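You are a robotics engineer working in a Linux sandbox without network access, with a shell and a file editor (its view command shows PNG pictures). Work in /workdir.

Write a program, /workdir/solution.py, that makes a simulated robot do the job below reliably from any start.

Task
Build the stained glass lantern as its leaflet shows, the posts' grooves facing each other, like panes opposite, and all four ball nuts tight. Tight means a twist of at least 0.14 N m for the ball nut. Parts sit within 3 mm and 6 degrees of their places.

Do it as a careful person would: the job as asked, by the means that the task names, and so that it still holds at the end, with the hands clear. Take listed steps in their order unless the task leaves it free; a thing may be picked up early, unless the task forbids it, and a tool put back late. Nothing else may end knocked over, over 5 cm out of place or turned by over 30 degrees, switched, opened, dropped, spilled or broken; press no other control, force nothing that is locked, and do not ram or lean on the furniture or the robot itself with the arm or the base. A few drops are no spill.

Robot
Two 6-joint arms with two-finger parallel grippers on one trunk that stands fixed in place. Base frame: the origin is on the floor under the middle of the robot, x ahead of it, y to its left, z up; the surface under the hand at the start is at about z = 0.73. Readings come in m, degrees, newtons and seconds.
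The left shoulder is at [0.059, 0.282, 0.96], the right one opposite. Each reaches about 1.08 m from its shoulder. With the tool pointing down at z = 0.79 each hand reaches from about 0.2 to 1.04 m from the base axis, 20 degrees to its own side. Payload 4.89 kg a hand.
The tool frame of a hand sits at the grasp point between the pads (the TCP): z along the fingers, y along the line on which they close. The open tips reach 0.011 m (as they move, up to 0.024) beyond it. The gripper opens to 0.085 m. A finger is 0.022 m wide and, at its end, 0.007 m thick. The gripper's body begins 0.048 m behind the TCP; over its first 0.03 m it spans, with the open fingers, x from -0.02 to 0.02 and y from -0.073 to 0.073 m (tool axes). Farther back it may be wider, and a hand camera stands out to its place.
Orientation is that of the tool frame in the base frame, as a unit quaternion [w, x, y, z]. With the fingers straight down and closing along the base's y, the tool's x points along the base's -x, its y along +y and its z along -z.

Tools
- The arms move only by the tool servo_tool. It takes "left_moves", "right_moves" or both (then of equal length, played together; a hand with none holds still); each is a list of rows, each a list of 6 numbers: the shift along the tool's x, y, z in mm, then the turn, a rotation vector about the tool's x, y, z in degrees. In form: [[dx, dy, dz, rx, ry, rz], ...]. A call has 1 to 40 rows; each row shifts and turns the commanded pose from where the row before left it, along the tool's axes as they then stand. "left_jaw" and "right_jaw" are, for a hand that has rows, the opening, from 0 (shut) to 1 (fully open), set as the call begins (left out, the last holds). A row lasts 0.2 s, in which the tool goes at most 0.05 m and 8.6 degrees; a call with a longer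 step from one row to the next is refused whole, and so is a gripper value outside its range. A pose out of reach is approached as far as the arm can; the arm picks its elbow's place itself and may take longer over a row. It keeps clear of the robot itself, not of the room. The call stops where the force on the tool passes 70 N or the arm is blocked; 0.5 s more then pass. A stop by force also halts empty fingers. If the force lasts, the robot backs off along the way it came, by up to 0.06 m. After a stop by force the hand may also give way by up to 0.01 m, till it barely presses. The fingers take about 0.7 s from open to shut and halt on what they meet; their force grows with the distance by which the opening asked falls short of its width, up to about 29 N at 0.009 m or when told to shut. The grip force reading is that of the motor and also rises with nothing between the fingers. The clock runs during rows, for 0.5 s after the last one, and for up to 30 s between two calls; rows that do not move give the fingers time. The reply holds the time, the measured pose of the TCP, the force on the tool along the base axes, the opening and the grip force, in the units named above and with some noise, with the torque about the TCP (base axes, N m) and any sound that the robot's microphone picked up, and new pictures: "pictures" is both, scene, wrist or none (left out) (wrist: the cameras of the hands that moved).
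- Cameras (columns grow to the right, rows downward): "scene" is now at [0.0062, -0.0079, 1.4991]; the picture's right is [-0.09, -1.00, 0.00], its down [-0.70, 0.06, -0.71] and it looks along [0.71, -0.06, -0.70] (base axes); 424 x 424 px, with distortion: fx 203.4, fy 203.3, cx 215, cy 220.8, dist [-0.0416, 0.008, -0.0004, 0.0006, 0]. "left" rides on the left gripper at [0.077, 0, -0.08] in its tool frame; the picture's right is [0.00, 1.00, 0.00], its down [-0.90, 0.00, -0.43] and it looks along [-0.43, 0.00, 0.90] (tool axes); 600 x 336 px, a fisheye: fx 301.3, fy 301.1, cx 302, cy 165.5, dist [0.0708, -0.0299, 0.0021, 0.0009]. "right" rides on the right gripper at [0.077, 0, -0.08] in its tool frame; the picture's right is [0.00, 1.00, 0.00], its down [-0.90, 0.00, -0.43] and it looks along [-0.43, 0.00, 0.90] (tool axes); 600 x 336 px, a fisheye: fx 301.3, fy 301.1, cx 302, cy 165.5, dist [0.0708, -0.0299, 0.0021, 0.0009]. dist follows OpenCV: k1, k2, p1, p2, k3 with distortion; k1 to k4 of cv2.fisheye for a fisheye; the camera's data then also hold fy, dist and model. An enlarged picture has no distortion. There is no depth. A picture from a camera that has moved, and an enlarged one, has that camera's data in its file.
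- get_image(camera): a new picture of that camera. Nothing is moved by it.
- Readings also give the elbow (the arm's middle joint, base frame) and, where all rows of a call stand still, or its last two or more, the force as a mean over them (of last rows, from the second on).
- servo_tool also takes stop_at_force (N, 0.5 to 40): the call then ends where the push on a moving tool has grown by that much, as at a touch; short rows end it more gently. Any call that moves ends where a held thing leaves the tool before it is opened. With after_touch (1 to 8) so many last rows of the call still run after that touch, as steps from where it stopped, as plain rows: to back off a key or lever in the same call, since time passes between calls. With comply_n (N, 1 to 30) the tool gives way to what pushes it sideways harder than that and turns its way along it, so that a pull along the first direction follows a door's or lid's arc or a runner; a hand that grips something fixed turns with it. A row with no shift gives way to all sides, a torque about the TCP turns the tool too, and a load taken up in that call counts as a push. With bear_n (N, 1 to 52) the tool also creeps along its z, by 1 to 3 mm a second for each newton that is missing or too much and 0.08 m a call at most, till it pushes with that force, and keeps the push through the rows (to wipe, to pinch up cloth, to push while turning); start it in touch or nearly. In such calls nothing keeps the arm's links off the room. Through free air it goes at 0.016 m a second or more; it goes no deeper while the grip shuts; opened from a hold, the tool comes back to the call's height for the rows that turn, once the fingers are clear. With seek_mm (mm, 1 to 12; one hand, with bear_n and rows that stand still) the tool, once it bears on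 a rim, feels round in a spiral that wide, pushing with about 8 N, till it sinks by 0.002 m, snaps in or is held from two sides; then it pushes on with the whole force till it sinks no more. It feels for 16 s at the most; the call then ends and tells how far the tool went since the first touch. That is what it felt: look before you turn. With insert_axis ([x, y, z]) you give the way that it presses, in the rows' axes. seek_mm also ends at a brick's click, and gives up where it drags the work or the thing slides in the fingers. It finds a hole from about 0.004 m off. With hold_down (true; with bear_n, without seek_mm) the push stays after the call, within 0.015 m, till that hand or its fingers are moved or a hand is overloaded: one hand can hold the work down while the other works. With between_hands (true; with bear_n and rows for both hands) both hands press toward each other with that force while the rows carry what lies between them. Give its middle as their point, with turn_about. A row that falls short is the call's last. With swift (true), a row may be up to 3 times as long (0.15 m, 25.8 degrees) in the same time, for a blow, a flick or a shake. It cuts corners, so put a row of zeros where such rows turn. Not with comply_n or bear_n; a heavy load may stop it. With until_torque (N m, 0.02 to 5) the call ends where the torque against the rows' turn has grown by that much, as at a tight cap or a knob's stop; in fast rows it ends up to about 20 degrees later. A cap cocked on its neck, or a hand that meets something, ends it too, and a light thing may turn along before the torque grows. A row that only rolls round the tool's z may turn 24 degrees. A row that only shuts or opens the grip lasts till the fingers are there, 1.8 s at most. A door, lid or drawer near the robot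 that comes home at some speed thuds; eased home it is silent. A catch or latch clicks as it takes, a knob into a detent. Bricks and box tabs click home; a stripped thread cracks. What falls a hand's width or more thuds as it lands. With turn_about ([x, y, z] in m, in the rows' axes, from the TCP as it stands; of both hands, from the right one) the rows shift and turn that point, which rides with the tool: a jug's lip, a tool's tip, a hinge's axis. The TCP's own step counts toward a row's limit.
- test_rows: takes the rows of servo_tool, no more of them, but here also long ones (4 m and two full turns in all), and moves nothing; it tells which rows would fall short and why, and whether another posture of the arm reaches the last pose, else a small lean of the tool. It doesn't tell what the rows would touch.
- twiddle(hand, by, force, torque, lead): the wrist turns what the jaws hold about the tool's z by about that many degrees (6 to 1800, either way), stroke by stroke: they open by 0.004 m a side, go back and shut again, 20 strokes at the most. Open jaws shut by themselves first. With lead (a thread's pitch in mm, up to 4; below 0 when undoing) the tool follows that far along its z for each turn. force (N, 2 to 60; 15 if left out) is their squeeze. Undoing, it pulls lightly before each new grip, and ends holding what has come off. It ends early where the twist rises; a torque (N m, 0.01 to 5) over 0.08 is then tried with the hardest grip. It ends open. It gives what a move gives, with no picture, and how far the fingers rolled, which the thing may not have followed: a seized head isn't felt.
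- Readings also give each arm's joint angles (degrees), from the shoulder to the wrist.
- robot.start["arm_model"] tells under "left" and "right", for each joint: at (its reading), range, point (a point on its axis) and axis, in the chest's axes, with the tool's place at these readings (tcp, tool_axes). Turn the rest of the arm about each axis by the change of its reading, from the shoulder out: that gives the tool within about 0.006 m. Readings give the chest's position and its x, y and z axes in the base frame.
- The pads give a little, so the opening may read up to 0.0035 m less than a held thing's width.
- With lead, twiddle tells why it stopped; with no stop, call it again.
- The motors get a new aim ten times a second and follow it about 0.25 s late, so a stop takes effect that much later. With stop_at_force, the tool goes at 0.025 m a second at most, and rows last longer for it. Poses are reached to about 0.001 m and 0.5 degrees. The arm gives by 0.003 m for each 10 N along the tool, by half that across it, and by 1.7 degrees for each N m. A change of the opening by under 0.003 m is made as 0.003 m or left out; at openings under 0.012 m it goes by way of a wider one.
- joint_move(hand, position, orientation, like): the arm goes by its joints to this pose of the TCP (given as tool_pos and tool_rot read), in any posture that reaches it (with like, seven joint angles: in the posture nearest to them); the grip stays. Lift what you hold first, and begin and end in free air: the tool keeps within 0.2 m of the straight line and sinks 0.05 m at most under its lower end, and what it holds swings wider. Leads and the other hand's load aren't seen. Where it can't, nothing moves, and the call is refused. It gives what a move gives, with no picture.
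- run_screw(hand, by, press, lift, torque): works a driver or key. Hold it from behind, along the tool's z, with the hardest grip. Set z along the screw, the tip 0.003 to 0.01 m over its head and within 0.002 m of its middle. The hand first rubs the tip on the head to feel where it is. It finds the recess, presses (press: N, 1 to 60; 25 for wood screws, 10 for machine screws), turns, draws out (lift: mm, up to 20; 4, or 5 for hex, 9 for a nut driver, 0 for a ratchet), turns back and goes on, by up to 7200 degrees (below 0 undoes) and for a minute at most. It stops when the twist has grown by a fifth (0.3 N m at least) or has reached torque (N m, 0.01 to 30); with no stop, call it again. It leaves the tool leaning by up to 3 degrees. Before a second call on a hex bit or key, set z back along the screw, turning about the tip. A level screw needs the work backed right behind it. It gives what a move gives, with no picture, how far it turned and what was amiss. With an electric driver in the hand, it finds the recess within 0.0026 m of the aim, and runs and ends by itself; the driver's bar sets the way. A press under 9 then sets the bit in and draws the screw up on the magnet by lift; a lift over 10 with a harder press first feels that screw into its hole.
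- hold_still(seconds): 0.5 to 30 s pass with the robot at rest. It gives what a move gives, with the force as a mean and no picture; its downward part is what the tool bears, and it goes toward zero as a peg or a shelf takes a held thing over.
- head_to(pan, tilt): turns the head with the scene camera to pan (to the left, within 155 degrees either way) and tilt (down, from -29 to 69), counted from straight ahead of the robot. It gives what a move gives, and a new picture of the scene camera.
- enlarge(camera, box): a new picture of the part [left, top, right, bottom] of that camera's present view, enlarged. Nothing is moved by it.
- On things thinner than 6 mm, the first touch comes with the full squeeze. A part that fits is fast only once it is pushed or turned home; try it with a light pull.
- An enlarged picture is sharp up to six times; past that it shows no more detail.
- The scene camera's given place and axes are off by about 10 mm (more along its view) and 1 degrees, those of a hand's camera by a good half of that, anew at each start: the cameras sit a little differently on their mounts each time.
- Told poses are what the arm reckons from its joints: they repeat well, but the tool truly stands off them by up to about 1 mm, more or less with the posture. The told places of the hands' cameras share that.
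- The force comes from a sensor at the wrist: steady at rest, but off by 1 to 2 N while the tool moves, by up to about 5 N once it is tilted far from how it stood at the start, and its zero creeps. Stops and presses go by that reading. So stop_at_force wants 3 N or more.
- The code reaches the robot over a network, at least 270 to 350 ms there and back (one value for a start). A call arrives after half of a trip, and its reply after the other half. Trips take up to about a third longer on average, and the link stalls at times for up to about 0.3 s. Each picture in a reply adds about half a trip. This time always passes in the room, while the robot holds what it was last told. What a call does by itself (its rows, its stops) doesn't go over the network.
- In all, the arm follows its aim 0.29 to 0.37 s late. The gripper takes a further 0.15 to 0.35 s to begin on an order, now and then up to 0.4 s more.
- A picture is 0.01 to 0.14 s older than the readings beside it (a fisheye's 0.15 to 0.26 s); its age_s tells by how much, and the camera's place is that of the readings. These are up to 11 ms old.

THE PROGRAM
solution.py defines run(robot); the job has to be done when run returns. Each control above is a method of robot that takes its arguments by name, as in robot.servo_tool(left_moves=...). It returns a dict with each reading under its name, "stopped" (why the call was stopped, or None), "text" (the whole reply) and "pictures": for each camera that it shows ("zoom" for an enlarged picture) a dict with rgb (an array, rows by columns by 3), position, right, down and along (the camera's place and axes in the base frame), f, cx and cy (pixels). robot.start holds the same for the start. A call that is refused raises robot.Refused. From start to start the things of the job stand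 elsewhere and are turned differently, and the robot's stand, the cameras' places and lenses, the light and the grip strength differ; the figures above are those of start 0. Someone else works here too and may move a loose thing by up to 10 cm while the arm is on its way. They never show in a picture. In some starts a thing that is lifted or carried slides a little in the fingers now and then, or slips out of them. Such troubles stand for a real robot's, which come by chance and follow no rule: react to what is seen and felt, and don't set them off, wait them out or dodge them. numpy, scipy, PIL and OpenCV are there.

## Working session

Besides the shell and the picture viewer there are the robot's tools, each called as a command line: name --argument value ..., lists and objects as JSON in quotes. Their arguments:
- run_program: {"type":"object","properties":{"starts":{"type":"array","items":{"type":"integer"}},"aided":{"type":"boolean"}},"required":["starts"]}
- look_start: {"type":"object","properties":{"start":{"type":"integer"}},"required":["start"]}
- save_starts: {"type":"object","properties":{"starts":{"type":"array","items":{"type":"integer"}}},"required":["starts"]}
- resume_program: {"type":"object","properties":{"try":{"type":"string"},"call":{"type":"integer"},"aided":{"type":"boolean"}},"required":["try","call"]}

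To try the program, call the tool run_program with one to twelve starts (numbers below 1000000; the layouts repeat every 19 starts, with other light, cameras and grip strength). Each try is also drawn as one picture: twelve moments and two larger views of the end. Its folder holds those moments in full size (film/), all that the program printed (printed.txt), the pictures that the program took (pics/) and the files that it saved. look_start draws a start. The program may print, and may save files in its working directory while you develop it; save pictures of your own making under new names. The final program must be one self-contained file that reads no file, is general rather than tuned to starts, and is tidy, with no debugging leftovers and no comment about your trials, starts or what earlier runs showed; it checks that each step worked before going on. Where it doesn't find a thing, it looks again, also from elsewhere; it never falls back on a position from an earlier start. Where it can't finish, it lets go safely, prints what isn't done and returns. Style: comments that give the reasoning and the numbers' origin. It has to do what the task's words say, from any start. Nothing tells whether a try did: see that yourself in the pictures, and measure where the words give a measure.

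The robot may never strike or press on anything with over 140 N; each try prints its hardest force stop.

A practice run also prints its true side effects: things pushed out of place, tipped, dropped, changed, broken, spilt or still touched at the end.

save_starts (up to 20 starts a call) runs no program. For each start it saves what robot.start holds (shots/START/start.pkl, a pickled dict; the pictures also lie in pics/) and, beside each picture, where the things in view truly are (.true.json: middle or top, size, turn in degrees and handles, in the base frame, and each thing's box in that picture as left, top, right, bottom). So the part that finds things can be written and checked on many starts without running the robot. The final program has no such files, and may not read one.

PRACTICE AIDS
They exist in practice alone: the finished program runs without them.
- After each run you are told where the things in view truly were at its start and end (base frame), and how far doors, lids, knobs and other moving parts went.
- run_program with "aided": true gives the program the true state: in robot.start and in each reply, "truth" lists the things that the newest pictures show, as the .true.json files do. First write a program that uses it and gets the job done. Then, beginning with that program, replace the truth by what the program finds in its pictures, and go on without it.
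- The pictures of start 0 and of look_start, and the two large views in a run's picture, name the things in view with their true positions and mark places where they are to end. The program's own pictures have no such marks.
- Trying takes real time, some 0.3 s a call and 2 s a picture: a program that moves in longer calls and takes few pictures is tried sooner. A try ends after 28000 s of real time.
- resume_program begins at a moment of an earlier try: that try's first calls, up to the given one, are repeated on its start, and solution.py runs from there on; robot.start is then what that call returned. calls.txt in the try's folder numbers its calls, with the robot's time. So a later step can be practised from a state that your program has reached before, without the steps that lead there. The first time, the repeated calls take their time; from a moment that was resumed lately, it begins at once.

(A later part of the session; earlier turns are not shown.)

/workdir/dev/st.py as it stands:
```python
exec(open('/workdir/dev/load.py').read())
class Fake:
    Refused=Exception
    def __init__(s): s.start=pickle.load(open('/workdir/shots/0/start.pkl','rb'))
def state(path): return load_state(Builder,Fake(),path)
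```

```bash
cd /workdir; cat src/i_handling.py
```

```text
# ---------------------------------------------------------------- taking parts and setting them down

TOUCH = 4.0             # N: a push that the wrist sensor tells from its own 1 to 2 N of error
EMPTY = np.zeros((0, 4))


class Handler(Bench):

    def fingers_room(self, hand, part, T, grasp):
        """The gap round a hand that shuts on a part at the tool pose T, or opens and leaves it.
        It is taken a little way back, as the finger tips are meant to come close to what lies under them."""
        gaps = [hand.clearance(T @ shift(z=-min(grasp.spare, 4)), grasp.width, (part.name,), EMPTY)]
        for back in (min(grasp.spare, 4), 20, 45):
            if gaps[-1] > 0:
                gaps.append(hand.clearance(T @ shift(z=-back), part.kind.wide(grasp.width), (part.name,), EMPTY))
        return min(gaps)

    def choose_grasp(self, hand, part, grasps):
        """The best of these grasps, or None. Room of up to 4 mm counts most, then a short way."""
        scored = []
        for grasp in grasps:
            T, wide = part.pose @ grasp.pose, part.kind.wide(grasp.width)
            gap = self.fingers_room(hand, part, T, grasp)
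            if gap > 1.5 and hand.clearance(shift(z=40) @ T, grasp.width, (part.name,)) > 1.5:
                beside = hand.clearance(T, wide, (part.name, 'table', 'tray', 'rack'))
                tried = sum(norm(at(T) - at(M)) < 12 and abs(T[:3, 1] @ M[:3, 1]) > 0.992 for M in part.missed)
                scored.append((grasp.cost + 12 * tried - 2 * min(gap, 4) - 0.3 * min(beside, 12) + hand.effort(T) / 25,
                               len(scored), grasp))
        for _, _, grasp in sorted(scored)[:8]:
            if hand.route(part.pose @ grasp.pose @ shift(z=-45), part.kind.wide(grasp.width)):
                return grasp
        return None

    def close_on(self, hand, part, grasp):
        """Goes to a part, sees that it is still there, and shuts the fingers on it."""
        wide = part.kind.wide(grasp.width)
        hand.travel(part.pose @ grasp.pose @ shift(z=-45), wide, 3)
        picture = hand.picture_of(part.outline(margin=6))
        T, quality = follow(part, picture, part.pose, (1, 1, 0.3, 0.3, 0.3, 0.7), others=self.around(part))
        if quality < 0.4:
            raise Trouble(f'the {part.name} is no longer where it was')
        goal = T @ grasp.pose
        hand.line(goal @ shift(z=-24), 10, rest=2, stop_at_force=8)
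        if not hand.stopped:
            hand.settle(goal @ shift(z=-24), (0, 0, 20), 0.4, 5)
            hand.line(hand.pose @ shift(z=(inv(hand.pose) @ goal)[2, 3]), 1.5, rest=2, stop_at_force=TOUCH)
        short = (inv(hand.pose) @ goal)[2, 3]
        log(' short', '%.1f' % short, grasp[1:], hand.stopped is not None)
        part.missed.append(goal)
        if hand.stopped and short > grasp.spare:
            hand.line(hand.pose @ shift(z=short - 45), 10)
            raise Trouble(f'the fingers met something at the {part.name}')
        if hand.stopped or short > 0.8:
            hand.line(hand.pose @ shift(z=-0.7 if hand.stopped else short - 0.3), rest=1)
        hand.rest(opening=0)
        # The pads give, so the opening reads up to 3.5 mm short.
        if not -4.5 < hand.opening - grasp.width < 2.5:
            hand.rest(opening=wide)
            hand.line(hand.pose @ shift(z=-45), 15)
            raise Trouble(f'the fingers missed the {part.name}')
        miss = at(inv(hand.pose) @ goal)
        part.held = part.taken = shift(miss[0], 0, miss[2]) @ inv(grasp.pose)
        part.width, part.missed = grasp.width, []

    def centre(self, hand, part):
        """Takes a standing nut again a quarter turn on. Each pinch pushes it onto the fingers' midline,
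        so after two its place between them is known better than from any picture."""
        first, wide = hand.pose, part.kind.wide(part.width)
        for turn in (90, -90):
            if all(hand.clearance(first @ shift(z=-2) @ spin(Z, turn * k), wide, (part.name,)) > 0.5 for k in np.linspace(0, 1, 7)):
                hand.rest(opening=wide)
                hand.line(first @ spin(Z, turn), turn=8.5, rest=2)
                hand.rest(opening=0)
                drift = at(inv(hand.pose) @ first)
                part.held = part.taken = pose((drift[0], 0, drift[2] + part.held[2, 3]), part.held)
                return

    def take(self, hand, part, grasp):
        self.close_on(hand, part, grasp)
        if part.type == 'nut' and tilt_of(hand.pose @ part.held) < 2 and tilt_of(hand.pose) > 178:
            self.centre(hand, part)
        self.room.remove(part.name)
        hand.carry(part)
        hand.move((0, 0, 40), 5, rest=2)
        hand.rise_clear()
        self.check_held(hand, part)

    def check_held(self, hand, part):
        """Measures how the part sits in the fingers now. A poor picture changes nothing."""
        if hand.opening < max(part.width - 5.5, 2):
            raise Lost('the fingers are empty')
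        seen = [(part.held, 0)]
        for side in (12, -24, 0):
            hand.carry()
            held, quality = measure_held(part, hand.picture_of(part.outline(hand.pose @ part.held, 6)))
            hand.carry(part)
            # What lies behind a pane can feign its ends, so a slide counts once it shows before a second background.
            alike = [q for other, q in seen if part.width != PANE_T or norm(at(held) - at(other)) < 2.5]
            if alike:
                part.held = held if max(quality, *alike) > 0.35 else part.held
                return hand.carry(part)
            seen.append((held, quality + 0.3 * (abs(held[0, 3] - part.held[0, 3]) < 3)))        # straight down is the likely way
            hand.move(side * hand.pose[:3, 1] + 8 * Z, rest=3)

    def let_go(self, hand, part):
        part.pose, part.held = hand.pose @ part.held, None
        hand.carry()
        hand.rest(opening=part.kind.wide(part.width))

    def free_spots(self, hand, radius):
        """Places on the bare table that both hands reach with ease; roomy ones near this hand first."""
        view = self.overview
        bare = cv2.medianBlur((view.layer('bare', 0)[0] > 0.5).astype(np.uint8), 7)
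        room = cv2.distanceTransform(bare, cv2.DIST_L2, 5)[::12, ::12].ravel() * view.step
        spots = np.c_[view.grid[::12, ::12].reshape(-1, 2), np.full(len(room), hand.table)]
        room = np.minimum(room + 15, self.room.gaps(np.c_[spots + 8 * Z, np.zeros(len(room))], ('table',))) - radius
        open_air = self.room.gaps(np.c_[spots + 200 * Z, np.zeros(len(room))], ('table',))
        reach = np.array([np.linalg.norm((spots - h.arm.foot)[:, :2], axis=1) for h in (hand, hand.other)])
        cost = (np.linalg.norm(spots - at(hand.pose), axis=1) / 10 - np.minimum(room, 60) - np.minimum(open_air, 250) / 2
                + np.maximum(reach[1] - 740, 0) / 4)
        apart = np.min([np.linalg.norm((spots - at(h.parking))[:, :2], axis=1) for h in (hand, hand.other)], axis=0)
        cost += np.maximum(280 - apart, 0)
        fair = [k for k in np.argsort(cost) if room[k] > 25 and 340 < reach[0, k] < 740][::3]
        for k in fair:          # near a wall, an elbow may keep a hand from standing upright
            cramped = [max(h.clearance(hand_pose(spots[k] + 40 * Z, yaw), 20, (), EMPTY) for yaw in (0, 180)) < 8 for h in (hand, hand.other)]
            cost[k] += np.dot(cramped, (500, 40))
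        return spots[sorted(fair, key=cost.item)[:20]]

    def set_down(self, hand, part):
        """Sets the held part on a free place of the table, upright if the grasp lets it.
        If there is none, it goes back to where it was taken; a pane that is held by its top, into its slot."""
        hand.rise_clear()
        grasp = part.grasp()
        for tilt, landing in landings(part.kind, grasp):
            landing = shift(*-apply(landing, part.kind.middle) * [1, 1, 0]) @ landing
            for spot in self.free_spots(hand, np.linalg.norm(part.outline(landing)[:, :2], axis=1).max()):
                poses = [flat(spot, yaw) @ landing @ grasp.pose for yaw in range(0, 360, 20)]
                poses = [T for T in poses if self.fingers_room(hand, part, T, grasp) > 3
                         and hand.clearance(shift(z=25) @ T) > 15 and hand.arm.allowed(hand.arm.joints(T), 8)]
                for T in sorted(poses, key=hand.effort)[:3]:
                    if hand.route(shift(z=25) @ T):
                        self.lower(hand, part, T)
                        return self.note_landing(hand, part, tilt)
        home = part.slot if by_its_top(grasp) else part.pose
        self.lower(hand, part, home @ grasp.pose)
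        self.lay(part, home)

    def lower(self, hand, part, T):
        """Takes the held part to the tool pose T, the last millimetres by feel, and lets go."""
        hand.travel(shift(z=25) @ T)
        for aside in (1.5, -3, 4.5, -6, 7.5, -9) * (part.width == PANE_T):      # a pane feels for the gap between its rails
            if not hand.move((0, 0, T[2, 3] + 7 - hand.pose[2, 3]), 0.7, stop_at_force=3):
                break
            hand.move(4 * Z)
            hand.move(aside * T[:3, 1], rest=2)
        if not hand.move((0, 0, T[2, 3] + 5 - hand.pose[2, 3]), 3, stop_at_force=TOUCH):
            hand.move((0, 0, -8), 0.5, stop_at_force=3)
        self.let_go(hand, part)
        hand.line(hand.pose @ shift(z=-45), 10)

    def note_landing(self, hand, part, tilt):
        if tilt <= part.kind.rocks:
            part.pose = pose((*apply(part.pose, part.kind.middle)[:2], hand.table), levelled(part.pose, part.kind, Z))
        part.astray = True
        self.lay(part, part.pose)

    def bring_out(self, hand, part):
        """Takes a part in any way that it can be taken and sets it down in the open; says whether it could."""
        for _ in range(1 + (part.type == 'post' and tilt_of(part.pose) > 45)):
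            grasps = []
            for grasp in leaning_grasps(part):
                tilt, T = next(landings(part.kind, grasp), (None, None))
                if tilt is not None:
                    cost = tilt / 7 + 15 * (tilt > part.kind.rocks) + max(135 - tilt_of(T @ grasp.pose), 0) / 10
                    grasps.append(grasp._replace(cost=grasp.cost + cost))
            grasp = self.choose_grasp(hand, part, grasps)
            if grasp:
                self.take(hand, part, grasp)
                self.set_down(hand, part)
                return True
            if part.type == 'post':         # its two ends are alike
                part.pose = part.pose @ shift(z=POST_H) @ spin(unit((1, 1, 0)), 180)
        return False

    def meeting_pose(self, giver, pane):
        """A pose in the air in which the giver can hold out a pane and the other hand has most room to take it."""
        taker, grasp, options = giver.other, pane.grasp(), []
        for place in ((460, 0, 1000), (560, 0, 1020)):
            for T in (pose(place, rot(Z * yaw) @ rot(X * tilt)) for yaw in range(0, 360, 30) for tilt in (-45, -25, 25, 45)):
                if giver.clearance(T @ grasp.pose) > 20:
                    giver.stand_by(T @ grasp.pose)
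                    room = max(min(taker.clearance(T @ g.pose @ shift(z=-back)) for back in (0, 45)) for g in pane.kind.grasps)
                    own_side = (T @ grasp.pose)[1, 2] * giver.arm.sign       # so that it can leave again
                    options += [(tilt_of(T) / 5 - min(room, 70) - 20 * min(own_side, 0.5), len(options), T)] * int(room > 5)
        for _, _, T in sorted(options):
            if giver.route(T @ grasp.pose):
                return T
        raise Trouble(f'the hands have no place to pass the {pane.name} on')

    def giving_grasps(self, pane):
        """Grasps by a pane's edges that keep the gripper below its middle and the camera below its top."""
        return [g._replace(cost=g.cost + abs(g.pose[2, 3] - PANE_H / 2) / 10) for g in leaning_grasps(pane)
                if g.width == PANE_W and (apply(g.pose, [(0, 0, 0), -100 * Z, at(MOUNT)])[:, 2] < (60, 60, PANE_H)).all()]

    def hand_over(self, giver, pane):
        """Picks a lying pane up by its edges, and has the other hand take it by its faces; says whether it could."""
        taker = giver.other
        grasp = self.choose_grasp(self.use(giver), pane, self.giving_grasps(pane))
        if grasp is None:
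            return False
        self.take(giver, pane, grasp)
        giver.travel(self.meeting_pose(giver, pane) @ pane.grasp().pose, rest=3)
        self.check_held(giver, pane)
        giver.stand_by()
        home, pane.pose = pane.pose, giver.pose @ pane.held
        try:
            grasp = self.choose_grasp(taker, pane, pane.kind.grasps)
            if grasp is None:
                raise Trouble(f'the {taker.side} hand cannot get at the {pane.name}')
            self.close_on(taker, pane, grasp)
        except Trouble:
            pane.pose = home
            taker.park()
            raise
        pane.pose, self.active = pane.slot, taker
        giver.carry()
        giver.rest(opening=85)
        giver.line(giver.pose @ shift(z=-60), 10)
        giver.stand_by()
        taker.stand_by()
        giver.park()
        self.check_held(taker, pane)
        return True

    def shoving_poses(self, part, way):
        """(cost, tool pose) from which the shut finger tips can move a part this way. A small part is pushed from
        behind. A pane is too thin for that, so they bear on its face and drag it."""
        middle, body = apply(part.pose, part.kind.middle), apply(part.pose, part.kind.shape.vertices)
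        for lean, yaw in product((0 * Y, -20 * Y, -35 * Y, -25 * X, 25 * X), range(0, 360, 90)):
            T = pose((0, 0, 0), rot(lean)) @ hand_pose((0, 0, 0), heading(way) + yaw) @ shift(z=-tip_z(0))
            balls = moved_balls(T, hand_balls(0))
            low = balls[:, 2] - balls[:, 3]
            if part.type == 'pane':
                for x, z in product((0, -20, 20), (0, -30, 30)):
                    spot = apply(part.pose, (x, 0, PANE_H / 2 + z))
                    yield norm(lean) / 4 + np.hypot(x, z) / 5, shift(*spot + Z * (8 - low.min())) @ T
            else:
                for tips in (body[:, 2].min() + 2, middle[2] + 2, body[:, 2].max() - 4):
                    front = (balls[:, :3] @ way + balls[:, 3])[low - low.min() < body[:, 2].max() - tips].max()
                    behind = middle - way * (((middle - body) @ way).max() + front + 3)
                    yield norm(lean) / 4 + abs(tips - middle[2]), shift(*behind[:2], tips - low.min()) @ T

    def shove(self, hand, part):
        """Moves a low part that the fingers cannot get round to where there is more room beside it and over it;
        says whether it could."""
        balls, options = moved_balls(shift(z=2) @ part.pose, part.kind.balls * [1, 1, 1, 0.7]), []
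        fallen = balls * [1, 1, 0, 1] + [0, 0, balls[:, 2].min(), 0]        # once it is off what it leans on
        above = np.r_[apply(part.pose, part.kind.middle) + 150 * Z, 0][None]

        def gap(body, way):
            return self.room.gaps(body + np.r_[way, 0], ('table', part.name)).min()
        for way in (rot(Z * angle) @ X for angle in range(0, 360, 15)):
            ends = []
            for far in range(9, 100 if part.type == 'pane' else 55, 9):
                if gap(balls, way * far) < min(gap(balls, 0 * way), 3) - 1:
                    break
                ends += [(min(2 * gap(fallen, way * far), 40) + min(gap(above, way * far), 120) / 3, far)] * (far > 20)
            if ends:
                room, far = max(ends)
                options += [(cost + hand.effort(T) / 10 - room, T, way, far) for cost, T in self.shoving_poses(part, way)
                            if hand.clearance(T, 0, (part.name,)) > 1.5]
        for _, start, way, far in sorted(options, key=lambda option: option[0]):
            if (all(hand.clearance(shift(*way * far * k + up * Z) @ start, 0, (part.name,)) > 1.5
                    for k, up in ((0.25, 0), (0.5, 0), (0.75, 0), (1, 0), (1, 30))) and hand.route(shift(z=30) @ start)):
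                hand.travel(shift(z=30) @ start, 0, 4)
                if hand.line(start, 3, stop_at_force=TOUCH):
                    hand.move(2 * Z)
                elif part.type != 'pane':
                    hand.move(far * way, 4, rest=1, stop_at_force=2 * TOUCH)
                elif hand.move(-14 * Z, 0.5, stop_at_force=3):
                    hand.move(far * way, 2.5, bear_n=TOUCH)
                log(' shoved', way, far, F(hand))
                self.lay(part, shift(*way * max((at(hand.pose) - at(start)) @ way, 0)) @ part.pose)
                part.astray = True
                hand.move(30 * Z - 3 * way)
                return True
        return False
```

```bash
cd /workdir; cat src/h_scene.py; cat dev/q20.py dev/t8.py
```

```text
# ---------------------------------------------------------------- knowing the table

class Bench:
    """The two hands, the parts, and where everything is."""

    def __init__(self, robot):
        self.robot, self.room = robot, Room()
        self.left, self.right = Hand(robot, 'left', self.room), Hand(robot, 'right', self.room)
        self.left.other, self.right.other = self.right, self.left
        self.active = self.left
        self.base, self.dish, self.light, self.frame, self.roof = (
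            Part(kind, kind) for kind in ('base', 'dish', 'light', 'frame', 'roof'))
        self.posts, self.panes, self.nuts = ([Part(kind, f'{kind} {n}') for n in (1, 2, 3, 4)] for kind in ('post', 'pane', 'nut'))
        self.parts = [self.base, self.dish, self.light, *self.posts, *self.panes, self.frame, *self.nuts, self.roof]
        self.overview = self.rack = None
        self.front = self.back = self.side = None       # the table's edges: two values of x and one of y

    def use(self, hand):
        """Only one arm is over the table at a time."""
        if self.active is not hand:
            self.active.park()
            self.active = hand
        return hand

    def lay(self, part, T):
        """Notes where a part is. What is built in goes along with the base."""
        part.pose = T
        self.room.put(part.name, T, part.kind.boxes)
        for other in self.parts if part is self.base else ():
            if other.seat is not None:
                self.lay(other, T @ other.seat)

    def around(self, part, reach=170):
        """The bulk of the other parts near this one, which may hide some of it."""
        return join([NOTHING] + [p.kind.bulk.placed(p.pose) for p in self.parts
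                                 if p is not part and p.pose is not None and p.held is None and p.seat is None
                                 and norm(at(p.pose) - at(part.pose)) < reach])

    def lantern(self):
        """The base and what is built in, in the base's frame. Glass and polished brass only hide things."""
        shapes = [BASE]
        for part in self.parts:
            if part.seat is not None:
                shapes.append((part.kind.shape if part.type in ('dish', 'post', 'frame') else part.kind.bulk).placed(part.seat))
        return join(shapes)

    # ---- the first look

    def scan(self, hand, y, rows=((930, 25), (650, 10), (370, 0))):
        """Pictures of a strip of the table, 750 mm wide, from a height that clears all but the walls."""
        pictures = []
        for x, slant in rows:
            views = [hand.viewpoint(np.array([x, y, TABLE]), 430 / np.cos(np.radians(slant + more)), yaw, slant + more)
                     for yaw, more in ((0, 0), (0, -12), (-90, 0), (90, 0), (180, 15))]
            view = next((T for T in views if self.use(hand).route(T, 85)), None)
            if view is not None:
                hand.travel(view, 85)
                pictures += [hand.picture([left, 0, left + 220, 220]) for left in (85, 295)]
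        if not pictures:
            raise Trouble(f'the {hand.side} hand has no place to look from')
        hand.wood = table_tint(pictures) if hand.wood is None else hand.wood
        return pictures

    def survey(self):
        self.left.park()
        self.active = self.right
        pictures = self.scan(self.right, -290)
        pictures += self.scan(self.left, 140)
        self.note_room(Overview(pictures), 15)
        if not self.spot(self.base, self.tidy(Overview(pictures))):
            self.search(self.left, self.base)
        # Nothing else is known yet, so the hands keep above the height of the tallest part.
        self.room.put('unknown', shift(z=TABLE), [(200, 1200, -800, 800, 0, 165)])
        for hand in (self.left, self.right):
            self.calibrate(self.use(hand))
        self.room.remove('unknown')
        self.room.put_table(min(self.left.table, self.right.table) - 0.5)
        self.overview = Overview(pictures)
        self.note_room(self.overview, 3)
        view = self.tidy(Overview(pictures))
        self.note_rack(view)
        for part in (self.frame, self.roof, self.dish, self.light, *self.nuts):
            self.spot(part, self.tidy(view))
        self.note_tray()

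    def note_room(self, view, margin):
        self.front, self.back, self.side, sheets = room_limits(view)
        self.room.put('walls', np.eye(4), [(self.back - margin, 2000, -1500, 1500, 0, 2000),
                                           (-500, 2000, -1500, self.side + margin, 0, 2000)])
        for n in range(3):
            self.room.remove(f'leaflet {n}')
        for n, (T, half) in enumerate(sheets[:3]):
            # A leaflet leans back from its foot, on a stand.
            self.room.put(f'leaflet {n}', T, [(LEAFLET_LEAN * z - margin, 250, -half - margin, half + margin, z, z + 80)
                                              for z in (0, 80, 160, 240)])

    def note_rack(self, view):
        for attempt in range(3):
            found = [s for s in view.spots(*LOOKS['rack'], least=0.35) if s[2] > self.base.pose[1, 3]]      # it stands on the left
            if found:
                break
            view = self.tidy(Overview(self.scan(self.left, (220, 60)[attempt % 2], ((800, 10), (600, 0), (420, 0)))))
        else:
            raise Trouble('the posts were not found')
        _, x, y, yaw = found[0]
        rack = flat((x, y, TABLE + BOARD), yaw)
        # The panes stand on that side of the posts on which their board goes on.
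        board = view.layer('board', BOARD)[0]
        rack = max((rack, rack @ spin(Z, 180)), key=lambda T: board[np.linalg.norm(view.grid - apply(T, (60, 0, 0))[:2], axis=2) < 22].mean())
        self.lay_rack(rack)
        # All that stands beyond the rack belongs to someone else.
        edge = apply(rack, [(x, y, 0) for x in RACK[0][:2] for y in RACK[0][2:4]])[:, 1].max()
        self.room.put('other kit', shift(z=TABLE), [(200, 1200, edge + 35, 900, 0, 160)])

    def lay_rack(self, T):
        self.rack = T
        self.room.put('rack', T, RACK)
        for post, pane, peg in zip(self.posts, self.panes, PEGS):
            pane.slot = T @ shift(ROWS, peg)
            self.lay(pane, pane.slot)
            if post.pose is None or not post.astray and norm(at(post.pose) - apply(T, (0, peg, 0))) < 25:
                self.lay(post, T @ shift(0, peg))

    def refine_rack(self, post, T):
        """A post that is measured on its peg, at T, tells the board's place better than the overview did."""
        yaw = yaw_of(self.rack) + wrap(yaw_of(T) - yaw_of(self.rack), 90)
        rack = flat(at(T), yaw) @ shift(0, -PEGS[self.posts.index(post)])
        if not post.astray and norm(at(rack) - at(self.rack)) < 20:
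            self.lay_rack(rack)

    def note_tray(self):
        if self.frame.pose is not None:
            view = Overview(self.overview.pictures, at(self.frame.pose), 300, 2.0)
            for _, x, y, yaw in view.spots(*LOOKS['tray'], least=0.3)[:1]:
                seen = [p for p in view.pictures if p.hand is self.right]
                tray = fit_pose(seen, box(*TRAY), flat((x, y, self.right.table), yaw), (8, 8, 0.5, 0.1, 0.1, 3), (24, 12, 6, 4))[0]
                tray = max((tray, tray @ spin(Z, 180)), key=lambda T: (inv(T) @ self.frame.pose)[0, 3])
                self.room.put('tray', tray, [TRAY] + TRAY_BARS)

    def calibrate(self, hand):
        """Finds how the camera sits on its hand: only the true mount makes all views of the base agree."""
        def scene(x):
            base = BASE.placed(self.base.pose @ nudge(x[6:]))
            return [(base + p.cover()).placed(inv(p.tool @ MOUNT @ nudge(x[:6]))) for p in pictures]
        for attempt in range(3):
            pictures = []
            for yaw, slant in ((0, 25), (60, 0), (130, 25), (0, -5), (-70, 25), (-140, 5)):
                hand.look(apply(self.base.pose, (0, 0, 50)), 290, yaw + 20 * attempt, slant, 30)
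                pictures.append(hand.picture_of(self.base.outline(), 1.3))
            spread = (10, 10, 12, 0.6, 0.6, 0.6, 12, 12, 2, 0.2, 0.2, 4)
            x, quality = fit(pictures, scene, spread, (60, 40, 24, 12, 6, 3, 3), spacing=7)
            if np.sort(quality)[1] > 0.6:
                hand.mount = MOUNT @ nudge(x[:6])
                self.lay(self.base, self.base.pose @ nudge(x[6:]))
                hand.table = self.base.pose[2, 3]
                return
            self.search(hand, self.base)
        raise Trouble(f'the {hand.side} camera could not be calibrated')

    # ---- finding one part

    def tidy(self, view, but=None):
        """Hides all in an overview that is known, except the boards and one part with what is built on it."""
        sought = [p.name for p in self.parts if p is but or but is self.base and p.seat is not None]
        for name, boxes in self.room.things.items():
            if name not in ('table', 'trunk', 'walls', 'tray', 'rack', 'unknown', *sought):
                view.hide(boxes)
        return view

    def spot(self, part, view, lift=0):
        """Looks for a part in an overview: on the table, or lifted by the lantern. Of several like it,
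        it takes the one nearest to where it was; a place that has twice proved wrong is passed over."""
        looks = [look for look in LOOKS if look.endswith(part.type)]
        if part is self.base:           # what is built on it hides it more and more
            looks = ['base'] + ['posted base'] * any(p.seat is not None for p in self.posts) + ['framed base'] * (self.frame.seat is not None)
        found = [(*s, look) for look in looks for s in view.spots(LOOKS[look][0], np.add(LOOKS[look][1], lift), *LOOKS[look][2:])
                 if self.front < s[1] < self.back and s[2] > self.side and sum(norm(s[1:3] - place) < 25 for place in part.tried) < 2
                 and (not lift or norm(s[1:3] - at(self.base.pose)[:2]) < 85)]
        found = [s for s in found if s[0] > 0.8 * max(found)[0]]
        if found:
            _, x, y, yaw, look = max(found) if part.pose is None else min(found, key=lambda s: norm(s[1:3] - at(part.pose)[:2]))
            part.tried.append(np.array([x, y]))
            if part is self.base or look == 'standing post':
                self.lay(part, flat((x, y, TABLE + lift), yaw if part.pose is None else yaw_of(part.pose) + wrap(yaw - yaw_of(part.pose), 90)))
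            else:
                R = attitudes(part, yaw)[0]
                self.lay(part, pose((x, y, TABLE + lift + LOOKS[look][1][0]) - R @ part.kind.middle, R))
        return bool(found)

    def spot_near(self, hand, part, near, yaw):
        """Looks for a part round a place on the table, and on the lantern if that stands there."""
        try:
            hand.look(near, 400, yaw, 12, 85)
        except Blind:
            return False
        pictures = [hand.picture([left, 0, left + 300, 300]) for left in (60, 240)]
        if self.spot(part, self.tidy(Overview(pictures, near, 260), part)):
            return True
        if part is self.base or norm(near - at(self.base.pose)) > 160:
            return False
        view = Overview(pictures, at(self.base.pose), 200)
        for other in self.parts:
            if other.seat is not None and other.type in ('nut', 'dish') and part.type == 'nut':
                view.hide(self.room.things[other.name])
        lifts = [NUT_Z - 10] * any(post.seat is not None for post in self.posts) + [PLATE]
        return any(self.spot(part, view, lift) for lift in lifts)

    def spot_leaning(self, hand, part, near):
        """Looks round a place from four sides for a part that leans or hangs on something."""
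        pictures = []
        for yaw in range(0, 360, 90):
            with suppress(Blind):
                hand.look(near + 60 * Z, 360, yaw, 30, 85, taken=[p.camera for p in pictures])
                pictures.append(hand.picture([132, 0, 468, 336]))
        if len(pictures) < 3:
            return False
        self.room.remove(part.name)
        T, quality = measure_leaning(part, pictures, near, self.room, self.around(part, 300) + self.lantern().placed(self.base.pose))
        log(' leaning', part.name, '%.2f' % quality, quality and pp(T))
        if quality > 0.5:
            self.lay(part, T)
            part.leans = True
        return part.leans

    def search(self, hand, part, attempt=0):
        """Looks for a part round where it was last seen, then over the whole table from other places."""
        part.astray, part.lost, part.leans = True, False, False
        if part.pose is not None:
            near = apply(part.pose, part.kind.middle) * [1, 1, 0] + Z * TABLE
            looks = [partial(self.spot_near, hand, part, near, yaw - 70 * attempt) for yaw in (0, 100)]
            if part is not self.base:
                looks.insert(0 if attempt == 1 else 2, partial(self.spot_leaning, hand, part, near))
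            if any(look() for look in looks):
                return
        for y in (-280, -60, 160):
            if self.spot(part, self.tidy(Overview(self.scan(hand, y, ((900, 20), (700, 0), (520, 0), (340, 0)))), part)):
                return
        part.tried = []
        raise Trouble(f'the {part.name} was not found')

    def measure(self, hand, part, attempt):
        """Measures a part in two close views, a quarter turn apart; says whether it is where it was expected."""
        tall = tilt_of(part.pose) < {'post': 10, 'pane': 45}.get(part.type, 0)
        target = apply(part.pose, part.kind.middle + Z * 35 * tall)
        distance = {'base': 330, 'frame': 240, 'post': 240, 'pane': 240}.get(part.type, 200) + 40 * part.astray
        yaw = (yaw_of(part.pose) if part.type == 'pane' else hand.yaw()) + 40 * attempt
        pictures, slant = [], 30 if part.type == 'nut' else 20       # from above, a nut's two ends look alike
        for yaws in ((yaw, yaw + 180), (yaw - 90, yaw + 90)):
            hand.look(target, distance, min(yaws, key=lambda a: abs(wrap(a - hand.yaw() / 2))), slant, 85,
                      (part.name,), [p.camera for p in pictures])
            pictures.append(hand.picture_of(part.outline(margin=22 if part.astray else 10)))
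        others = self.around(part)
        if part is self.base:
            T, quality = fit_pose(pictures, self.lantern(), part.pose, (10, 10, 1, 0.2, 0.2, 4), (60, 40, 24, 12, 6, 3),
                                  others=others, spacing=7)
        elif tall:
            T, quality = (measure_post if part.type == 'post' else measure_pane)(part, pictures, others)
        else:
            T, quality = measure_small(part, pictures, others, self.room)
        if part.leans and quality < 0.7:
            odd = fit_pose(pictures, part.kind.shape, part.pose, [2] * 6, (16, 8, 4, 3), shift(*apply(part.pose, part.kind.middle)),
                           others + self.lantern().placed(self.base.pose))
            log(' odd', pp(odd[0]), '%.2f' % odd[1])
            T, quality = odd if odd[1] > max(quality + 0.1, 0.6) else (T, quality)
        if quality < 0.5:
            return False
        if part.type == 'post':
            self.refine_rack(part, T)
        self.lay(part, T)
        part.tried = []
        return part.type != 'pane' or self.read_pane(part, colours(part, pictures, others))

    def locate(self, hand, part):
        """Finds a loose part and measures it. Where this hand cannot look, the other one does."""
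        last, placed = part.pose, not part.lost
        try:
            for attempt in range(5):
                if part.pose is None or part.lost or attempt > (part.type == 'pane'):
                    self.search(self.use(hand), part, attempt // 2)
                for eye in (hand, hand.other):
                    with suppress(Blind):
                        if self.measure(self.use(eye), part, attempt):
                            return self.use(hand)
                        break
            raise Trouble(f'the {part.name} was not recognised')
        except Trouble:         # the next search is to begin where this one did
            part.pose = last
            self.room.put(part.name, last, part.kind.boxes if placed and last is not None else [])
            raise

    def read_pane(self, pane, seen):
        """Keeps the first good view of a pane's colours. Once it has fallen, they tell which pane it is and which end is its top."""
        pane.slot = pane.slot if pane.astray else pane.pose
        if np.isfinite(seen[..., 0]).sum() < 30:
            return pane.colours is not None and not pane.astray
        if pane.colours is None:
            pane.colours = seen
        elif pane.astray:
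            known = [(p.colours, x, z) for p in self.panes if p.colours is not None for x in (1, -1) for z in (1, -1)]
            pane.colours, _, z = min(known, key=lambda k: np.ma.masked_invalid(np.abs(seen[::k[1], ::k[2]] - k[0])).mean() or 9)
            if z < 0:
                self.lay(pane, pane.pose @ shift(z=PANE_H) @ spin(Y, 180))
        return True
exec(open('/workdir/dev/st.py').read())
import time
from multiprocessing import Pool
def job(f):
    part,P,near,things,others=load(f); room=Room(); room.things=things; room.remove(part.name)
    t=time.time(); T,q=measure_leaning(part,P,near,room,others)
    print(f[9:],'%.1fs q %.2f'%(time.time()-t,q),q and (apply(T,part.kind.middle),round(tilt_of(T))),flush=True)
    ims=[]
    for p in P:
        im=overlay(p,part.kind.shape.placed(T)) if q else bright(p.rgb)
        u,v=np.clip(p.project(apply(T,part.kind.middle) if q else near+60*Z)[0].astype(int),125,475)
        ims.append(cv2.resize(im[v-125:v+125,u-125:u+125],(200,200),interpolation=cv2.INTER_AREA))
    return np.hstack((ims+[ims[0]*0])[:4])
if __name__=='__main__':
    fs=[]
    for d in sorted(glob.glob(sys.argv[1])): fs+=sorted(glob.glob(d+'/data/*_lean_*'))[:int(sys.argv[2])]
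    with Pool(2) as p: R=p.map(job,fs,1)
    R+=[R[0]*0]*(len(R)%2); cv2.imwrite('view/m.jpg',np.vstack([np.hstack(R[k:k+2]) for k in range(0,len(R),2)]))

_run = run
def run(robot):
    install(); install2(); S = int(os.getcwd().split('_start')[-1]); lot = np.random.default_rng(S)
    s0 = Bench.survey
    def survey(b): s0(b); save_state(b, 'survey')
    Bench.survey = survey
    l0, b0, done = Builder.line_up, Builder.build_in, set()
    def line_up(b, hand, part):
        if part.name in DROPS[S % len(DROPS)] and part.name not in done:
            done.add(part.name); seat = b.choose_seat(hand, part); goal = b.over(part, seat, hover(part, seat))
            for _ in range(20):
                way = unit(at(hand.pose) * [1, 1, 0] - at(goal) * [1, 1, 0]); way = rot(Z * lot.uniform(-50, 50)) @ way * lot.uniform(15, 75)
                T = shift(*way + Z * lot.uniform(0, 25)) @ goal @ spin(Z, lot.uniform(-40, 40))
                if hand.route(T): break
            hand.travel(T); log('EXPERIMENT drop', part.name, pp(hand.pose @ part.held))
            hand.rest(opening=part.width + 12); hand.rest(opening=0); raise Lost('dropped for a test')
        return l0(b, hand, part)
    def build_in(b, parts):
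        if parts[0].type == 'nut' and 'roof' not in DROPS[S % len(DROPS)]: raise Trouble('experiment over')
        b0(b, parts)
    Builder.line_up, Builder.build_in = line_up, build_in
    _run(Counted(robot))
DROPS = [('pane 4', 'frame', 'post 4'), ('pane 2', 'frame', 'light'), ('pane 3', 'frame', 'dish'), ('pane 1', 'frame', 'post 2')]
```

```bash
cd /workdir; cat src/j_job.py src/k_run.py
```

```text
# ---------------------------------------------------------------- building the lantern

TIGHT = 0.2             # N m: the 0.14 that the task asks for, and a margin for the sensor
SITE = 66 + 110         # half the base's width, and a hand's


def turns(seat, step):
    return [seat @ spin(Z, yaw) for yaw in range(0, 360, step)]


def corner(k, z):
    """The k-th rod, turned so that +x and +y point to its two neighbours."""
    return spin(Z, 90 * k) @ shift(-ROD_AT, -ROD_AT, z)


# For each kind: its seats in the frame of the base; how far over its seat it meets what guides it; and the
# step by which to feel for the mouth of those guides, which is about the play that it has in them.
Fitting = namedtuple('Fitting', 'seats entry feel')
FITTINGS = {
    'dish': Fitting(turns(shift(z=PLATE), 15), RING, 0.6),
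    'light': Fitting(turns(shift(z=PLATE + 2.2), 15), 9.1, 1.0),
    'post': Fitting([corner(k, PLATE) for k in range(4)], ROD_TOP - PLATE, 1.5),
    'pane': Fitting([T for k in range(4) for T in turns(spin(Z, 90 * k) @ shift(0, -ROD_AT, PLATE), 180)], POST_H, 0.9),
    'frame': Fitting(turns(shift(z=FRAME_Z), 90), ROD_TOP - FRAME_Z, 1.0),
    'nut': Fitting([T for k in range(4) for T in turns(corner(k, NUT_Z), 20)], ROD_TOP - NUT_Z, 0.9),
    'roof': Fitting(turns(shift(z=NUT_Z - ROOF_PLUG), 90), ROOF_PLUG, 1.0),
}


def release_height(part):
    """How far over its seat a part is let go: the dish's rim keeps the fingers from following the light all the way."""
    return 2.5 if part.type == 'light' else 0


def hover(part, seat):
    """The height over its seat at which a part is clear of the rods and nuts."""
    return (NUT_Z + 25 if part.type == 'roof' else ROD_TOP) - seat[2, 3] + 14


class Builder(Handler):

    def seats(self, part):
        """The seats that are still free for a part. A pane goes opposite its like, and beside the others."""
        built = [p for p in self.parts if p.type == part.type and p.seat is not None]
        seats = [T for T in FITTINGS[part.type].seats if all(norm(at(T) - at(p.seat)) > 20 for p in built)]
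        if part.type == 'pane' and built:
            # Tulip panes are mostly yellow and red, diamond panes white and blue.
            warmth = {pane: np.nanmean(pane.colours[..., 1]) for pane in self.panes}
            divide = (min(warmth.values()) + max(warmth.values())) / 2
            like = (warmth[part] > divide) == (warmth[built[0]] > divide)
            seats = [T for T in seats if (abs(T[:3, 0] @ built[0].seat[:3, 0]) > 0.5) == like]
        return seats

    def seat_room(self, hand, part, seat, grasp):
        """The gap round the hand on the way from over the rods down to a seat."""
        T = self.base.pose @ seat @ grasp.pose
        gap = hand.clearance(shift(z=hover(part, seat)) @ T, grasp.width, (part.name,), EMPTY)
        return gap if gap < 0 else min(gap, self.fingers_room(hand, part, shift(z=release_height(part)) @ T, grasp))

    def fits(self, hand, part, grasp):
        return any(self.seat_room(hand, part, seat, grasp) > 1.5 for seat in self.seats(part))

    def choose_seat(self, hand, part):
        grasp = part.grasp()
        scored = []
        for seat in self.seats(part):
            gap, T = self.seat_room(hand, part, seat, grasp), self.base.pose @ seat @ grasp.pose
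            if gap > 0.5:
                beside = hand.clearance(shift(z=15) @ T, part.kind.wide(part.width), (), EMPTY)
                scored.append((hand.effort(T) / 25 - min(gap, 4) - 0.3 * min(beside, 14), len(scored), seat))
        if not scored:
            raise Trouble(f'the {part.name} cannot be brought to its place as it is held')
        return min(scored)[2]

    def fetch(self, hand, part):
        """Gets a part into the hand in a way that lets it be built in; from an awkward place by way of a free one."""
        for _ in range(5):
            far = [0 if part.pose is None else norm((at(part.pose) - h.arm.foot)[:2]) for h in (hand, hand.other)]
            if far[0] > max(far[1], 880):
                self.fetch_for(hand, part)
            self.locate(self.use(hand), part)
            grasps = part.kind.grasps if tilt_of(part.pose) < 45 else []
            grasp = self.choose_grasp(hand, part, [g for g in grasps if self.fits(hand, part, g)])
            if grasp:
                return self.take(hand, part, grasp)
            if part.type == 'pane' and not grasps:
                if self.hand_over(hand.other, part):
                    return
                self.clear_round(shift(*apply(part.pose, part.kind.middle)), 120, [self.roof, *self.nuts])
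            if not self.bring_out(self.use(hand), part) and not self.shove(hand, part):
                self.fetch_for(hand, part)
        raise Trouble(f'the {part.name} does not come to lie well')

    def fetch_for(self, hand, part):
        """Has the other hand bring a part to where this one can take it."""
        self.locate(self.use(hand.other), part)
        if not self.bring_out(hand.other, part) and not self.shove(hand.other, part):
            raise Trouble(f'neither hand can get at the {part.name}')

    def see_lantern(self, hand):
        """Measures the lantern from where the hand is; says whether it is about where it was."""
        picture = hand.picture_of(self.base.outline(), 1.15)
        T, quality = fit_pose([picture], self.lantern(), self.base.pose, (2, 2, 1, 0.15, 0.15, 1), (24, 12, 6, 3),
                              others=self.around(self.base))
        if quality > 0.5:
            self.lay(self.base, T)
        return quality > 0.5

    def over(self, part, seat, height):
        """The tool pose that puts the held part at a height over its seat."""
        return self.base.pose @ shift(z=height) @ seat @ inv(part.held)

    def height(self, hand, part, seat):
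        return (inv(self.base.pose @ seat) @ hand.pose @ part.held)[2, 3]

    def line_up(self, hand, part):
        """Brings the held part over a free seat, and returns that."""
        for _ in range(3):
            seat = self.choose_seat(hand, part)
            hand.travel(self.over(part, seat, hover(part, seat)), rest=3)
            if self.see_lantern(hand):
                return seat
            self.locate(hand, self.base)
        raise Trouble('the lantern is not where it was seen')

    def aim(self, hand, part, seat):
        """Lowers the held part to just over the mouth of its guides. Part and lantern are measured
        from the same pose of the hand, so what the arm and the camera's mount are off by cancels out."""
        self.check_held(hand, part)
        loose = part.type == 'nut' and (abs(part.held[0, 3]) > 4.5 or part.held[2, 3] > tip_z(part.width) + 8.5)
        if loose or self.seat_room(hand, part, seat, part.grasp()) < 0:
            raise Trouble(f'the {part.name} has slid too far in the fingers')
        poses = between(hand.pose, self.over(part, seat, hover(part, seat)), 10, 4)
        if hand.play(poses + between(poses[-1], self.over(part, seat, FITTINGS[part.type].entry + 7), 8, 4)):
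            raise Trouble(f'the {part.name} met something over the lantern')
        hand.rest()
        if part.width != PANE_T:        # so near its groove, a pane's end does not stand out
            self.check_held(hand, part)
        self.see_lantern(hand)

    def withdraw(self, hand, part, seat):
        """Draws the part straight up out of its guides, with less force than would lift the lantern."""
        way = hover(part, seat) - self.height(hand, part, seat)
        hand.move(self.base.pose[:3, 2] * max(way, 0), 4, rest=2, stop_at_force=8)

    def sink(self, hand, part, seat, height, step, force=TOUCH):
        """Lowers the part to a height over its seat; says whether it got there without a push.
        The tool strays by half a degree, so every 20 mm the part's foot is set back on its line and its lean
        is taken out. The line yields to a push from the side by what the arm gives, 0.15 mm a newton."""
        up, line, calm = self.base.pose[:3, 2], at(hand.pose @ part.held), hand.force
        for _ in range(10):
            way, foot = self.height(hand, part, seat) - height, at(hand.pose @ part.held)
            if way < 0.7:
                break
            push = (hand.force - calm) * [1, 1, 0]
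            line = line + 0.15 * push * (norm(push) > 1.2)
            aside = np.cross(up, np.cross(line + 0.15 * push - foot, up))
            lean = rotvec(self.over(part, seat, 0) @ inv(hand.pose))
            goal = pose(foot + 0.7 * aside - min(way, 20) * up, rot(0.7 * lean * (norm(lean) > 0.25))) @ shift(*-foot) @ hand.pose
            if hand.line(goal, step, rest=1, stop_at_force=force) or norm(hand.force - calm) > force + 1:
                return False
        return True

    def probe(self, hand, part, seat, n, top, bottom):
        """The n-th try at the mouth of the guides, on widening rings round the place that the pictures gave.
        The arm stops a third of a second late, so it is slow wherever the part may meet an edge."""
        aside = shift(*rot(Z * 137.5 * n) @ X * FITTINGS[part.type].feel * ((n > 0) + (n > 6)))
        hand.settle(aside @ self.over(part, seat, top), at(part.held), 0.25)
        return self.sink(hand, part, seat, bottom, 0.5)

    def enter(self, hand, part, seat):
        """Feels the part into its guides: it is in when it gets well below their rim."""
        entry = FITTINGS[part.type].entry
        end, rim = release_height(part), entry - 1
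        for n in range(19):
            free = self.probe(hand, part, seat, n, max(rim, entry) + 2.5, max(entry - 6, end or -3))
            height = self.height(hand, part, seat)
            if free or height < rim - np.clip(entry / 3 - 0.2, 0.7, 3) - (n > 0):
                return
            rim = max(rim, height)
            hand.move((0, 0, max(rim, entry) + 2 - height), 2, rest=1)
            if n % 3 == 2:          # the bumps may have turned it in the fingers
                self.withdraw(hand, part, seat)
                self.aim(hand, part, seat)
        raise Trouble(f'the {part.name} does not go in')

    def touch_rod(self, hand, part, seat):
        """Sets a nut's underside on the rod's end, beside its mouth. The pictures leave open how far off the nut is
        along their line of sight. The height of this touch tells that, and with it where the nut is sideways."""
        entry = FITTINGS['nut'].entry
        hand.move(hand.pose[:3, 1] * 5.5, rest=1)
        if self.sink(hand, part, seat, entry - 6, 0.5):
            raise Trouble(f'the {part.name} does not meet the rod')
        sight = at(part.held) - at(hand.mount)
        log(' touch', '%.2f' % (self.height(hand, part, seat) - entry), at(part.held))
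        part.held = shift(*sight / sight[2] * (self.height(hand, part, seat) - entry)) @ part.held
        hand.move((0, 0, 2.5), 2, rest=2)

    def start_nut(self, hand, part, seat):
        """Sets a nut on its rod. It stops 4 mm in, where its thread begins; on the rod's chamfer, 2 mm in at the most."""
        for first in (1, 5, 9, 13):
            self.touch_rod(hand, part, seat)
            rim, calm = FITTINGS['nut'].entry, hand.force
            for n in (0, *range(first, first + 4)):
                if self.probe(hand, part, seat, n, rim + 2.5, 1):
                    break
                depth = rim - self.height(hand, part, seat)
                if depth > 2.8:
                    return
                rim -= min(depth, 0)
                hand.move((0, 0, max(depth, 0) + 2), 2, rest=3)
                if hand.force[2] < calm[2] - 1.5:       # it pulls, so the thread has caught it after all
                    hand.move((0, 0, -max(depth, 0) - 2), 2)
                    return
            self.withdraw(hand, part, seat)
            self.aim(hand, part, seat)
        raise Trouble(f'the {part.name} does not go onto its rod')

    def push_home(self, hand, part, seat):
        """Pushes harder where the part binds, but first gives way to the side: 6 N up there tip the lantern."""
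        end, calm = release_height(part), hand.force
        for force in (6, 6, 9, 13, 17):
            if self.sink(hand, part, seat, end + 5, 2.5, force):
                self.sink(hand, part, seat, end or -4, 0.5)
            if self.height(hand, part, seat) < end + 3:
                return
            if norm((hand.force - calm)[:2]) > 2:
                hand.move((hand.force - calm) * [0.15, 0.15, 0] + Z, rest=3)
            if norm((hand.force - calm)[:2]) > 4:
                break
        # A long part that has slid unseen is home that much sooner; the pictures will tell.
        if self.height(hand, part, seat) > {'pane': 22, 'post': 8}.get(part.type, 0):
            raise Trouble(f'the {part.name} sticks on its way down')

    def screw_down(self, hand, part):
        """Turns a nut till the wrist feels it tight, and says whether it does. The thread is an M6, with a lead of 1 mm."""
        part.pose, part.held = hand.pose @ part.held, None
        hand.carry()
        for _ in range(5):
            hand.read(self.robot.twiddle(hand=hand.side, by=1080, force=15, torque=TIGHT, lead=1.0))
            log(' twiddle', '%.1f %d' % (hand.pose[2, 3], hand.arm.joints(hand.pose)[5]), [l for l in hand.text.split('\n') if not l.startswith(('left_', 'right_', 'chest', 'head', 'time'))])
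            if 'torque asked for' in (hand.stopped or ''):
                return True
            if hand.opening < 5:
                break
        return False

    def sits(self, hand, part, seat):
        """Whether the pictures show the part in this seat: first from where the hand is, then from two sides."""
        for attempt in range(3):
            if attempt:
                hand.look(apply(self.base.pose @ seat, part.kind.middle), 260, hand.yaw() + 90, 12, hand.opening)
            if not self.see_lantern(hand):
                continue
            T = self.base.pose @ seat
            picture, others = hand.picture_of(part.outline(T, 8)), self.lantern().placed(self.base.pose)
            found, quality = follow(part, picture, T, (0.7, 0.7, 1.5, 1, 1, 1.5), others=others)
            if part.type == 'post':         # in a single picture, a wrong turn may lead by up to 0.15
                evidence = groove_turns([picture], found, others)
                log(' grooves', evidence)
                quality *= evidence.max() - evidence[0] < 0.35
            log(' sits', part.name, 'q %.2f' % quality, at(inv(T) @ found), rotvec(inv(T) @ found))
            if quality > 0.5 and norm((at(found) - at(T)) * [1, 1, 0.6]) < 3 and tilt_of(inv(T) @ found) < 4:
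                return True
        return False

    def insert(self, hand, part):
        """Puts the held part into a seat, and lets go."""
        seat, home = self.line_up(hand, part), True
        try:
            self.aim(hand, part, seat)
            (self.start_nut if part.type == 'nut' else self.enter)(hand, part, seat)
            if FITTINGS[part.type].entry > 10:
                self.push_home(hand, part, seat)
        except Lost:                # it may well have fallen into its seat
            if part.type == 'nut':
                raise
        except Trouble:
            self.withdraw(hand, part, seat)
            raise
        if part.type == 'nut':
            home = self.screw_down(hand, part)
            hand.rest(opening=part.kind.wide(part.width))
        else:
            self.let_go(hand, part)
        hand.move((0, 0, 45), 8, rest=2)
        if not home or not self.sits(hand, part, seat):
            self.lay(part, self.base.pose @ seat)
            raise Trouble(f'the {part.name} is not in its seat')
        part.seat = seat
        self.lay(part, self.base.pose @ seat)

    def empty_hand(self):
        """Sets down whatever is still held."""
        hand = self.active
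        for part in [p for p in self.parts if p.held is not None]:
            try:
                if hand.opening > max(part.width - 5.5, 2):
                    return self.set_down(hand, part)
            except Lost:
                pass
            home = part.pose
            self.let_go(hand, part)
            hand.move((0, 0, 45))
            part.astray = part.lost = True
            if norm((at(part.pose) - at(home))[:2]) < 20:       # it may have dropped straight back
                self.lay(part, home)
                part.lost = False

    def leave(self):
        """Takes the hand away. What it could not set down anywhere, it lets go of just over the table."""
        hand = self.active
        for part in [p for p in self.parts if p.held is not None]:
            hand.move((0, 0, hand.table - lowest(hand.pose, hand.load)), 5, stop_at_force=TOUCH)
            self.let_go(hand, part)
            hand.move((0, 0, 60))
        hand.park()

    def attempt(self, part, again):
        """One try at building a part in. A pane is hard to set down, so it gets a second try in the same grip."""
        if again and part.held is not None and part.width == PANE_T and self.active.opening > 2:
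            return self.insert(self.active, part)
        self.empty_hand()
        for pane in self.panes if part.type == 'pane' else ():
            if pane.colours is None:
                self.locate(self.use(self.left), pane)
        hands = (self.left, self.right) if part.type in ('post', 'pane') else (self.right, self.left)
        for hand in hands:
            if any(self.fits(hand, part, grasp) for grasp in part.kind.grasps):
                self.fetch(hand, part)
                return self.insert(hand, part)
        raise Trouble(f'neither hand has room at the place of the {part.name}')

    def build_in(self, parts):
        """Builds in like parts. One that has failed twice waits for the others, which may be in its way."""
        failures = {part: 0 for part in parts}
        while failures:
            part = min(failures, key=lambda p: failures[p] // 2)
            if failures[part] == 7:
                raise Trouble(f'the {part.name} could not be built in')
            try:
                log('#####', part.name)
                self.attempt(part, failures[part] % 2)
                del failures[part]
                save_state(self, part.name)
            except Trouble as trouble:
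                print(f'{part.name}: {trouble}')
                log('TROUBLE', part.name, trouble, pp(self.active.pose))
                failures[part] += 1

    # ---- the base

    def in_reach(self, T):
        """Whether the lantern can be built with its base at T: the left hand, on whose side the panes stand, reaches
        all their seats, one hand or the other each rod, and a hand's camera can swing round each nut."""
        def reaches(hand, part, seat):
            return any(hand.arm.allowed(hand.arm.joints(T @ shift(z=hover(part, seat)) @ seat @ grasp.pose), 6)
                       for grasp in part.kind.grasps)
        swing = np.array([(*apply(corner(k, NUT_Z + 117) @ spin(Z, yaw), 85 * X), 25) for k in range(4) for yaw in range(0, 360, 30)])
        return (all(reaches(self.left, self.panes[0], seat) for seat in FITTINGS['pane'].seats)
                and all(any(reaches(h, self.posts[0], seat) for h in (self.left, self.right)) for seat in FITTINGS['post'].seats)
                and self.room.gaps(moved_balls(T, swing)).min() > 5)

    def clear_round(self, middle, reach, parts):
        """Sets those of these parts in the open that lie loose within a square round a place."""
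        for part in parts:
            if part.pose is not None and part.seat is None and np.abs(apply(inv(middle), at(part.pose))[:2]).max() < reach:
                try:
                    self.locate(self.use(self.right), part)
                    self.bring_out(self.right, part)
                except Trouble as trouble:
                    print(f'{part.name}: {trouble}')
                    self.empty_hand()

    def slide_base(self):
        """Slides the base toward the robot: as little as will do, on a free way."""
        base = self.base
        hand = self.use(min((self.left, self.right), key=lambda h: norm(at(base.pose) - h.arm.foot)))
        self.locate(hand, base)

        def gap(way):
            return self.room.gaps(moved_balls(shift(*way) @ base.pose, base.kind.balls), ('table', base.name)).min()
        ways = [rot(Z * angle) @ X * -far for far in range(10, 150, 5) for angle in sorted(range(-70, 71, 10), key=abs)]
        way = next((w for w in ways if self.in_reach(shift(*w - 8 * unit(w)) @ base.pose)
                    and all(gap(w * k) > min(gap(w * 0) - 1, 15) for k in (0.25, 0.5, 0.75, 1))), None)
        if way is None:
            nearer = [p for p in (self.dish, self.light, self.roof, *self.nuts) if p.pose is not None and p.pose[0, 3] < base.pose[0, 3]]
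            return self.clear_round(base.pose, SITE, nearer)
        # Drawn by the rod that leads, it does not swing round.
        grasp = self.choose_grasp(hand, base, [g._replace(cost=-(base.pose[:3, :3] @ at(g.pose)) @ unit(way) / 5)
                                               for g in base.kind.grasps])
        if grasp is None:
            raise Trouble('the hand cannot get at a rod')
        self.close_on(hand, base, grasp)
        hand.move(way, 3, rest=2, stop_at_force=20)
        log(' slid', way, F(hand))
        self.let_go(hand, base)
        self.lay(base, base.pose)
        hand.move((0, 0, 60), 8)
        self.locate(hand, base)

    def make_ready(self):
        """Brings the base within reach, and the nuts away from it: once the lantern stands, it hides them and bars the hand."""
        self.clear_round(self.base.pose, SITE, self.nuts)
        for _ in range(5):
            if self.in_reach(self.base.pose):
                return
            try:
                self.slide_base()
            except Trouble as trouble:
                print(f'base: {trouble}')
        if not self.in_reach(self.base.pose):
            raise Trouble('the base cannot be brought within reach')


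def run(robot):
    builder = Builder(robot)
    try:
        builder.survey()
        builder.make_ready()
        # The leaflet's order.
        for parts in ([builder.dish], [builder.light], builder.posts, builder.panes, [builder.frame], builder.nuts, [builder.roof]):
            builder.build_in(parts)
    except (Trouble, robot.Refused) as trouble:
        print(f'Stopped: {trouble}.')
    for step in (builder.empty_hand, builder.leave):
        try:
            step()
        except (Trouble, robot.Refused) as trouble:
            print(f'While leaving: {trouble}.')
    missing = [part.name for part in builder.parts[1:] if part.seat is None]
    print('Not built in: ' + ', '.join(missing) + '.' if missing else 'The lantern is built, and all four nuts are tight.')
```

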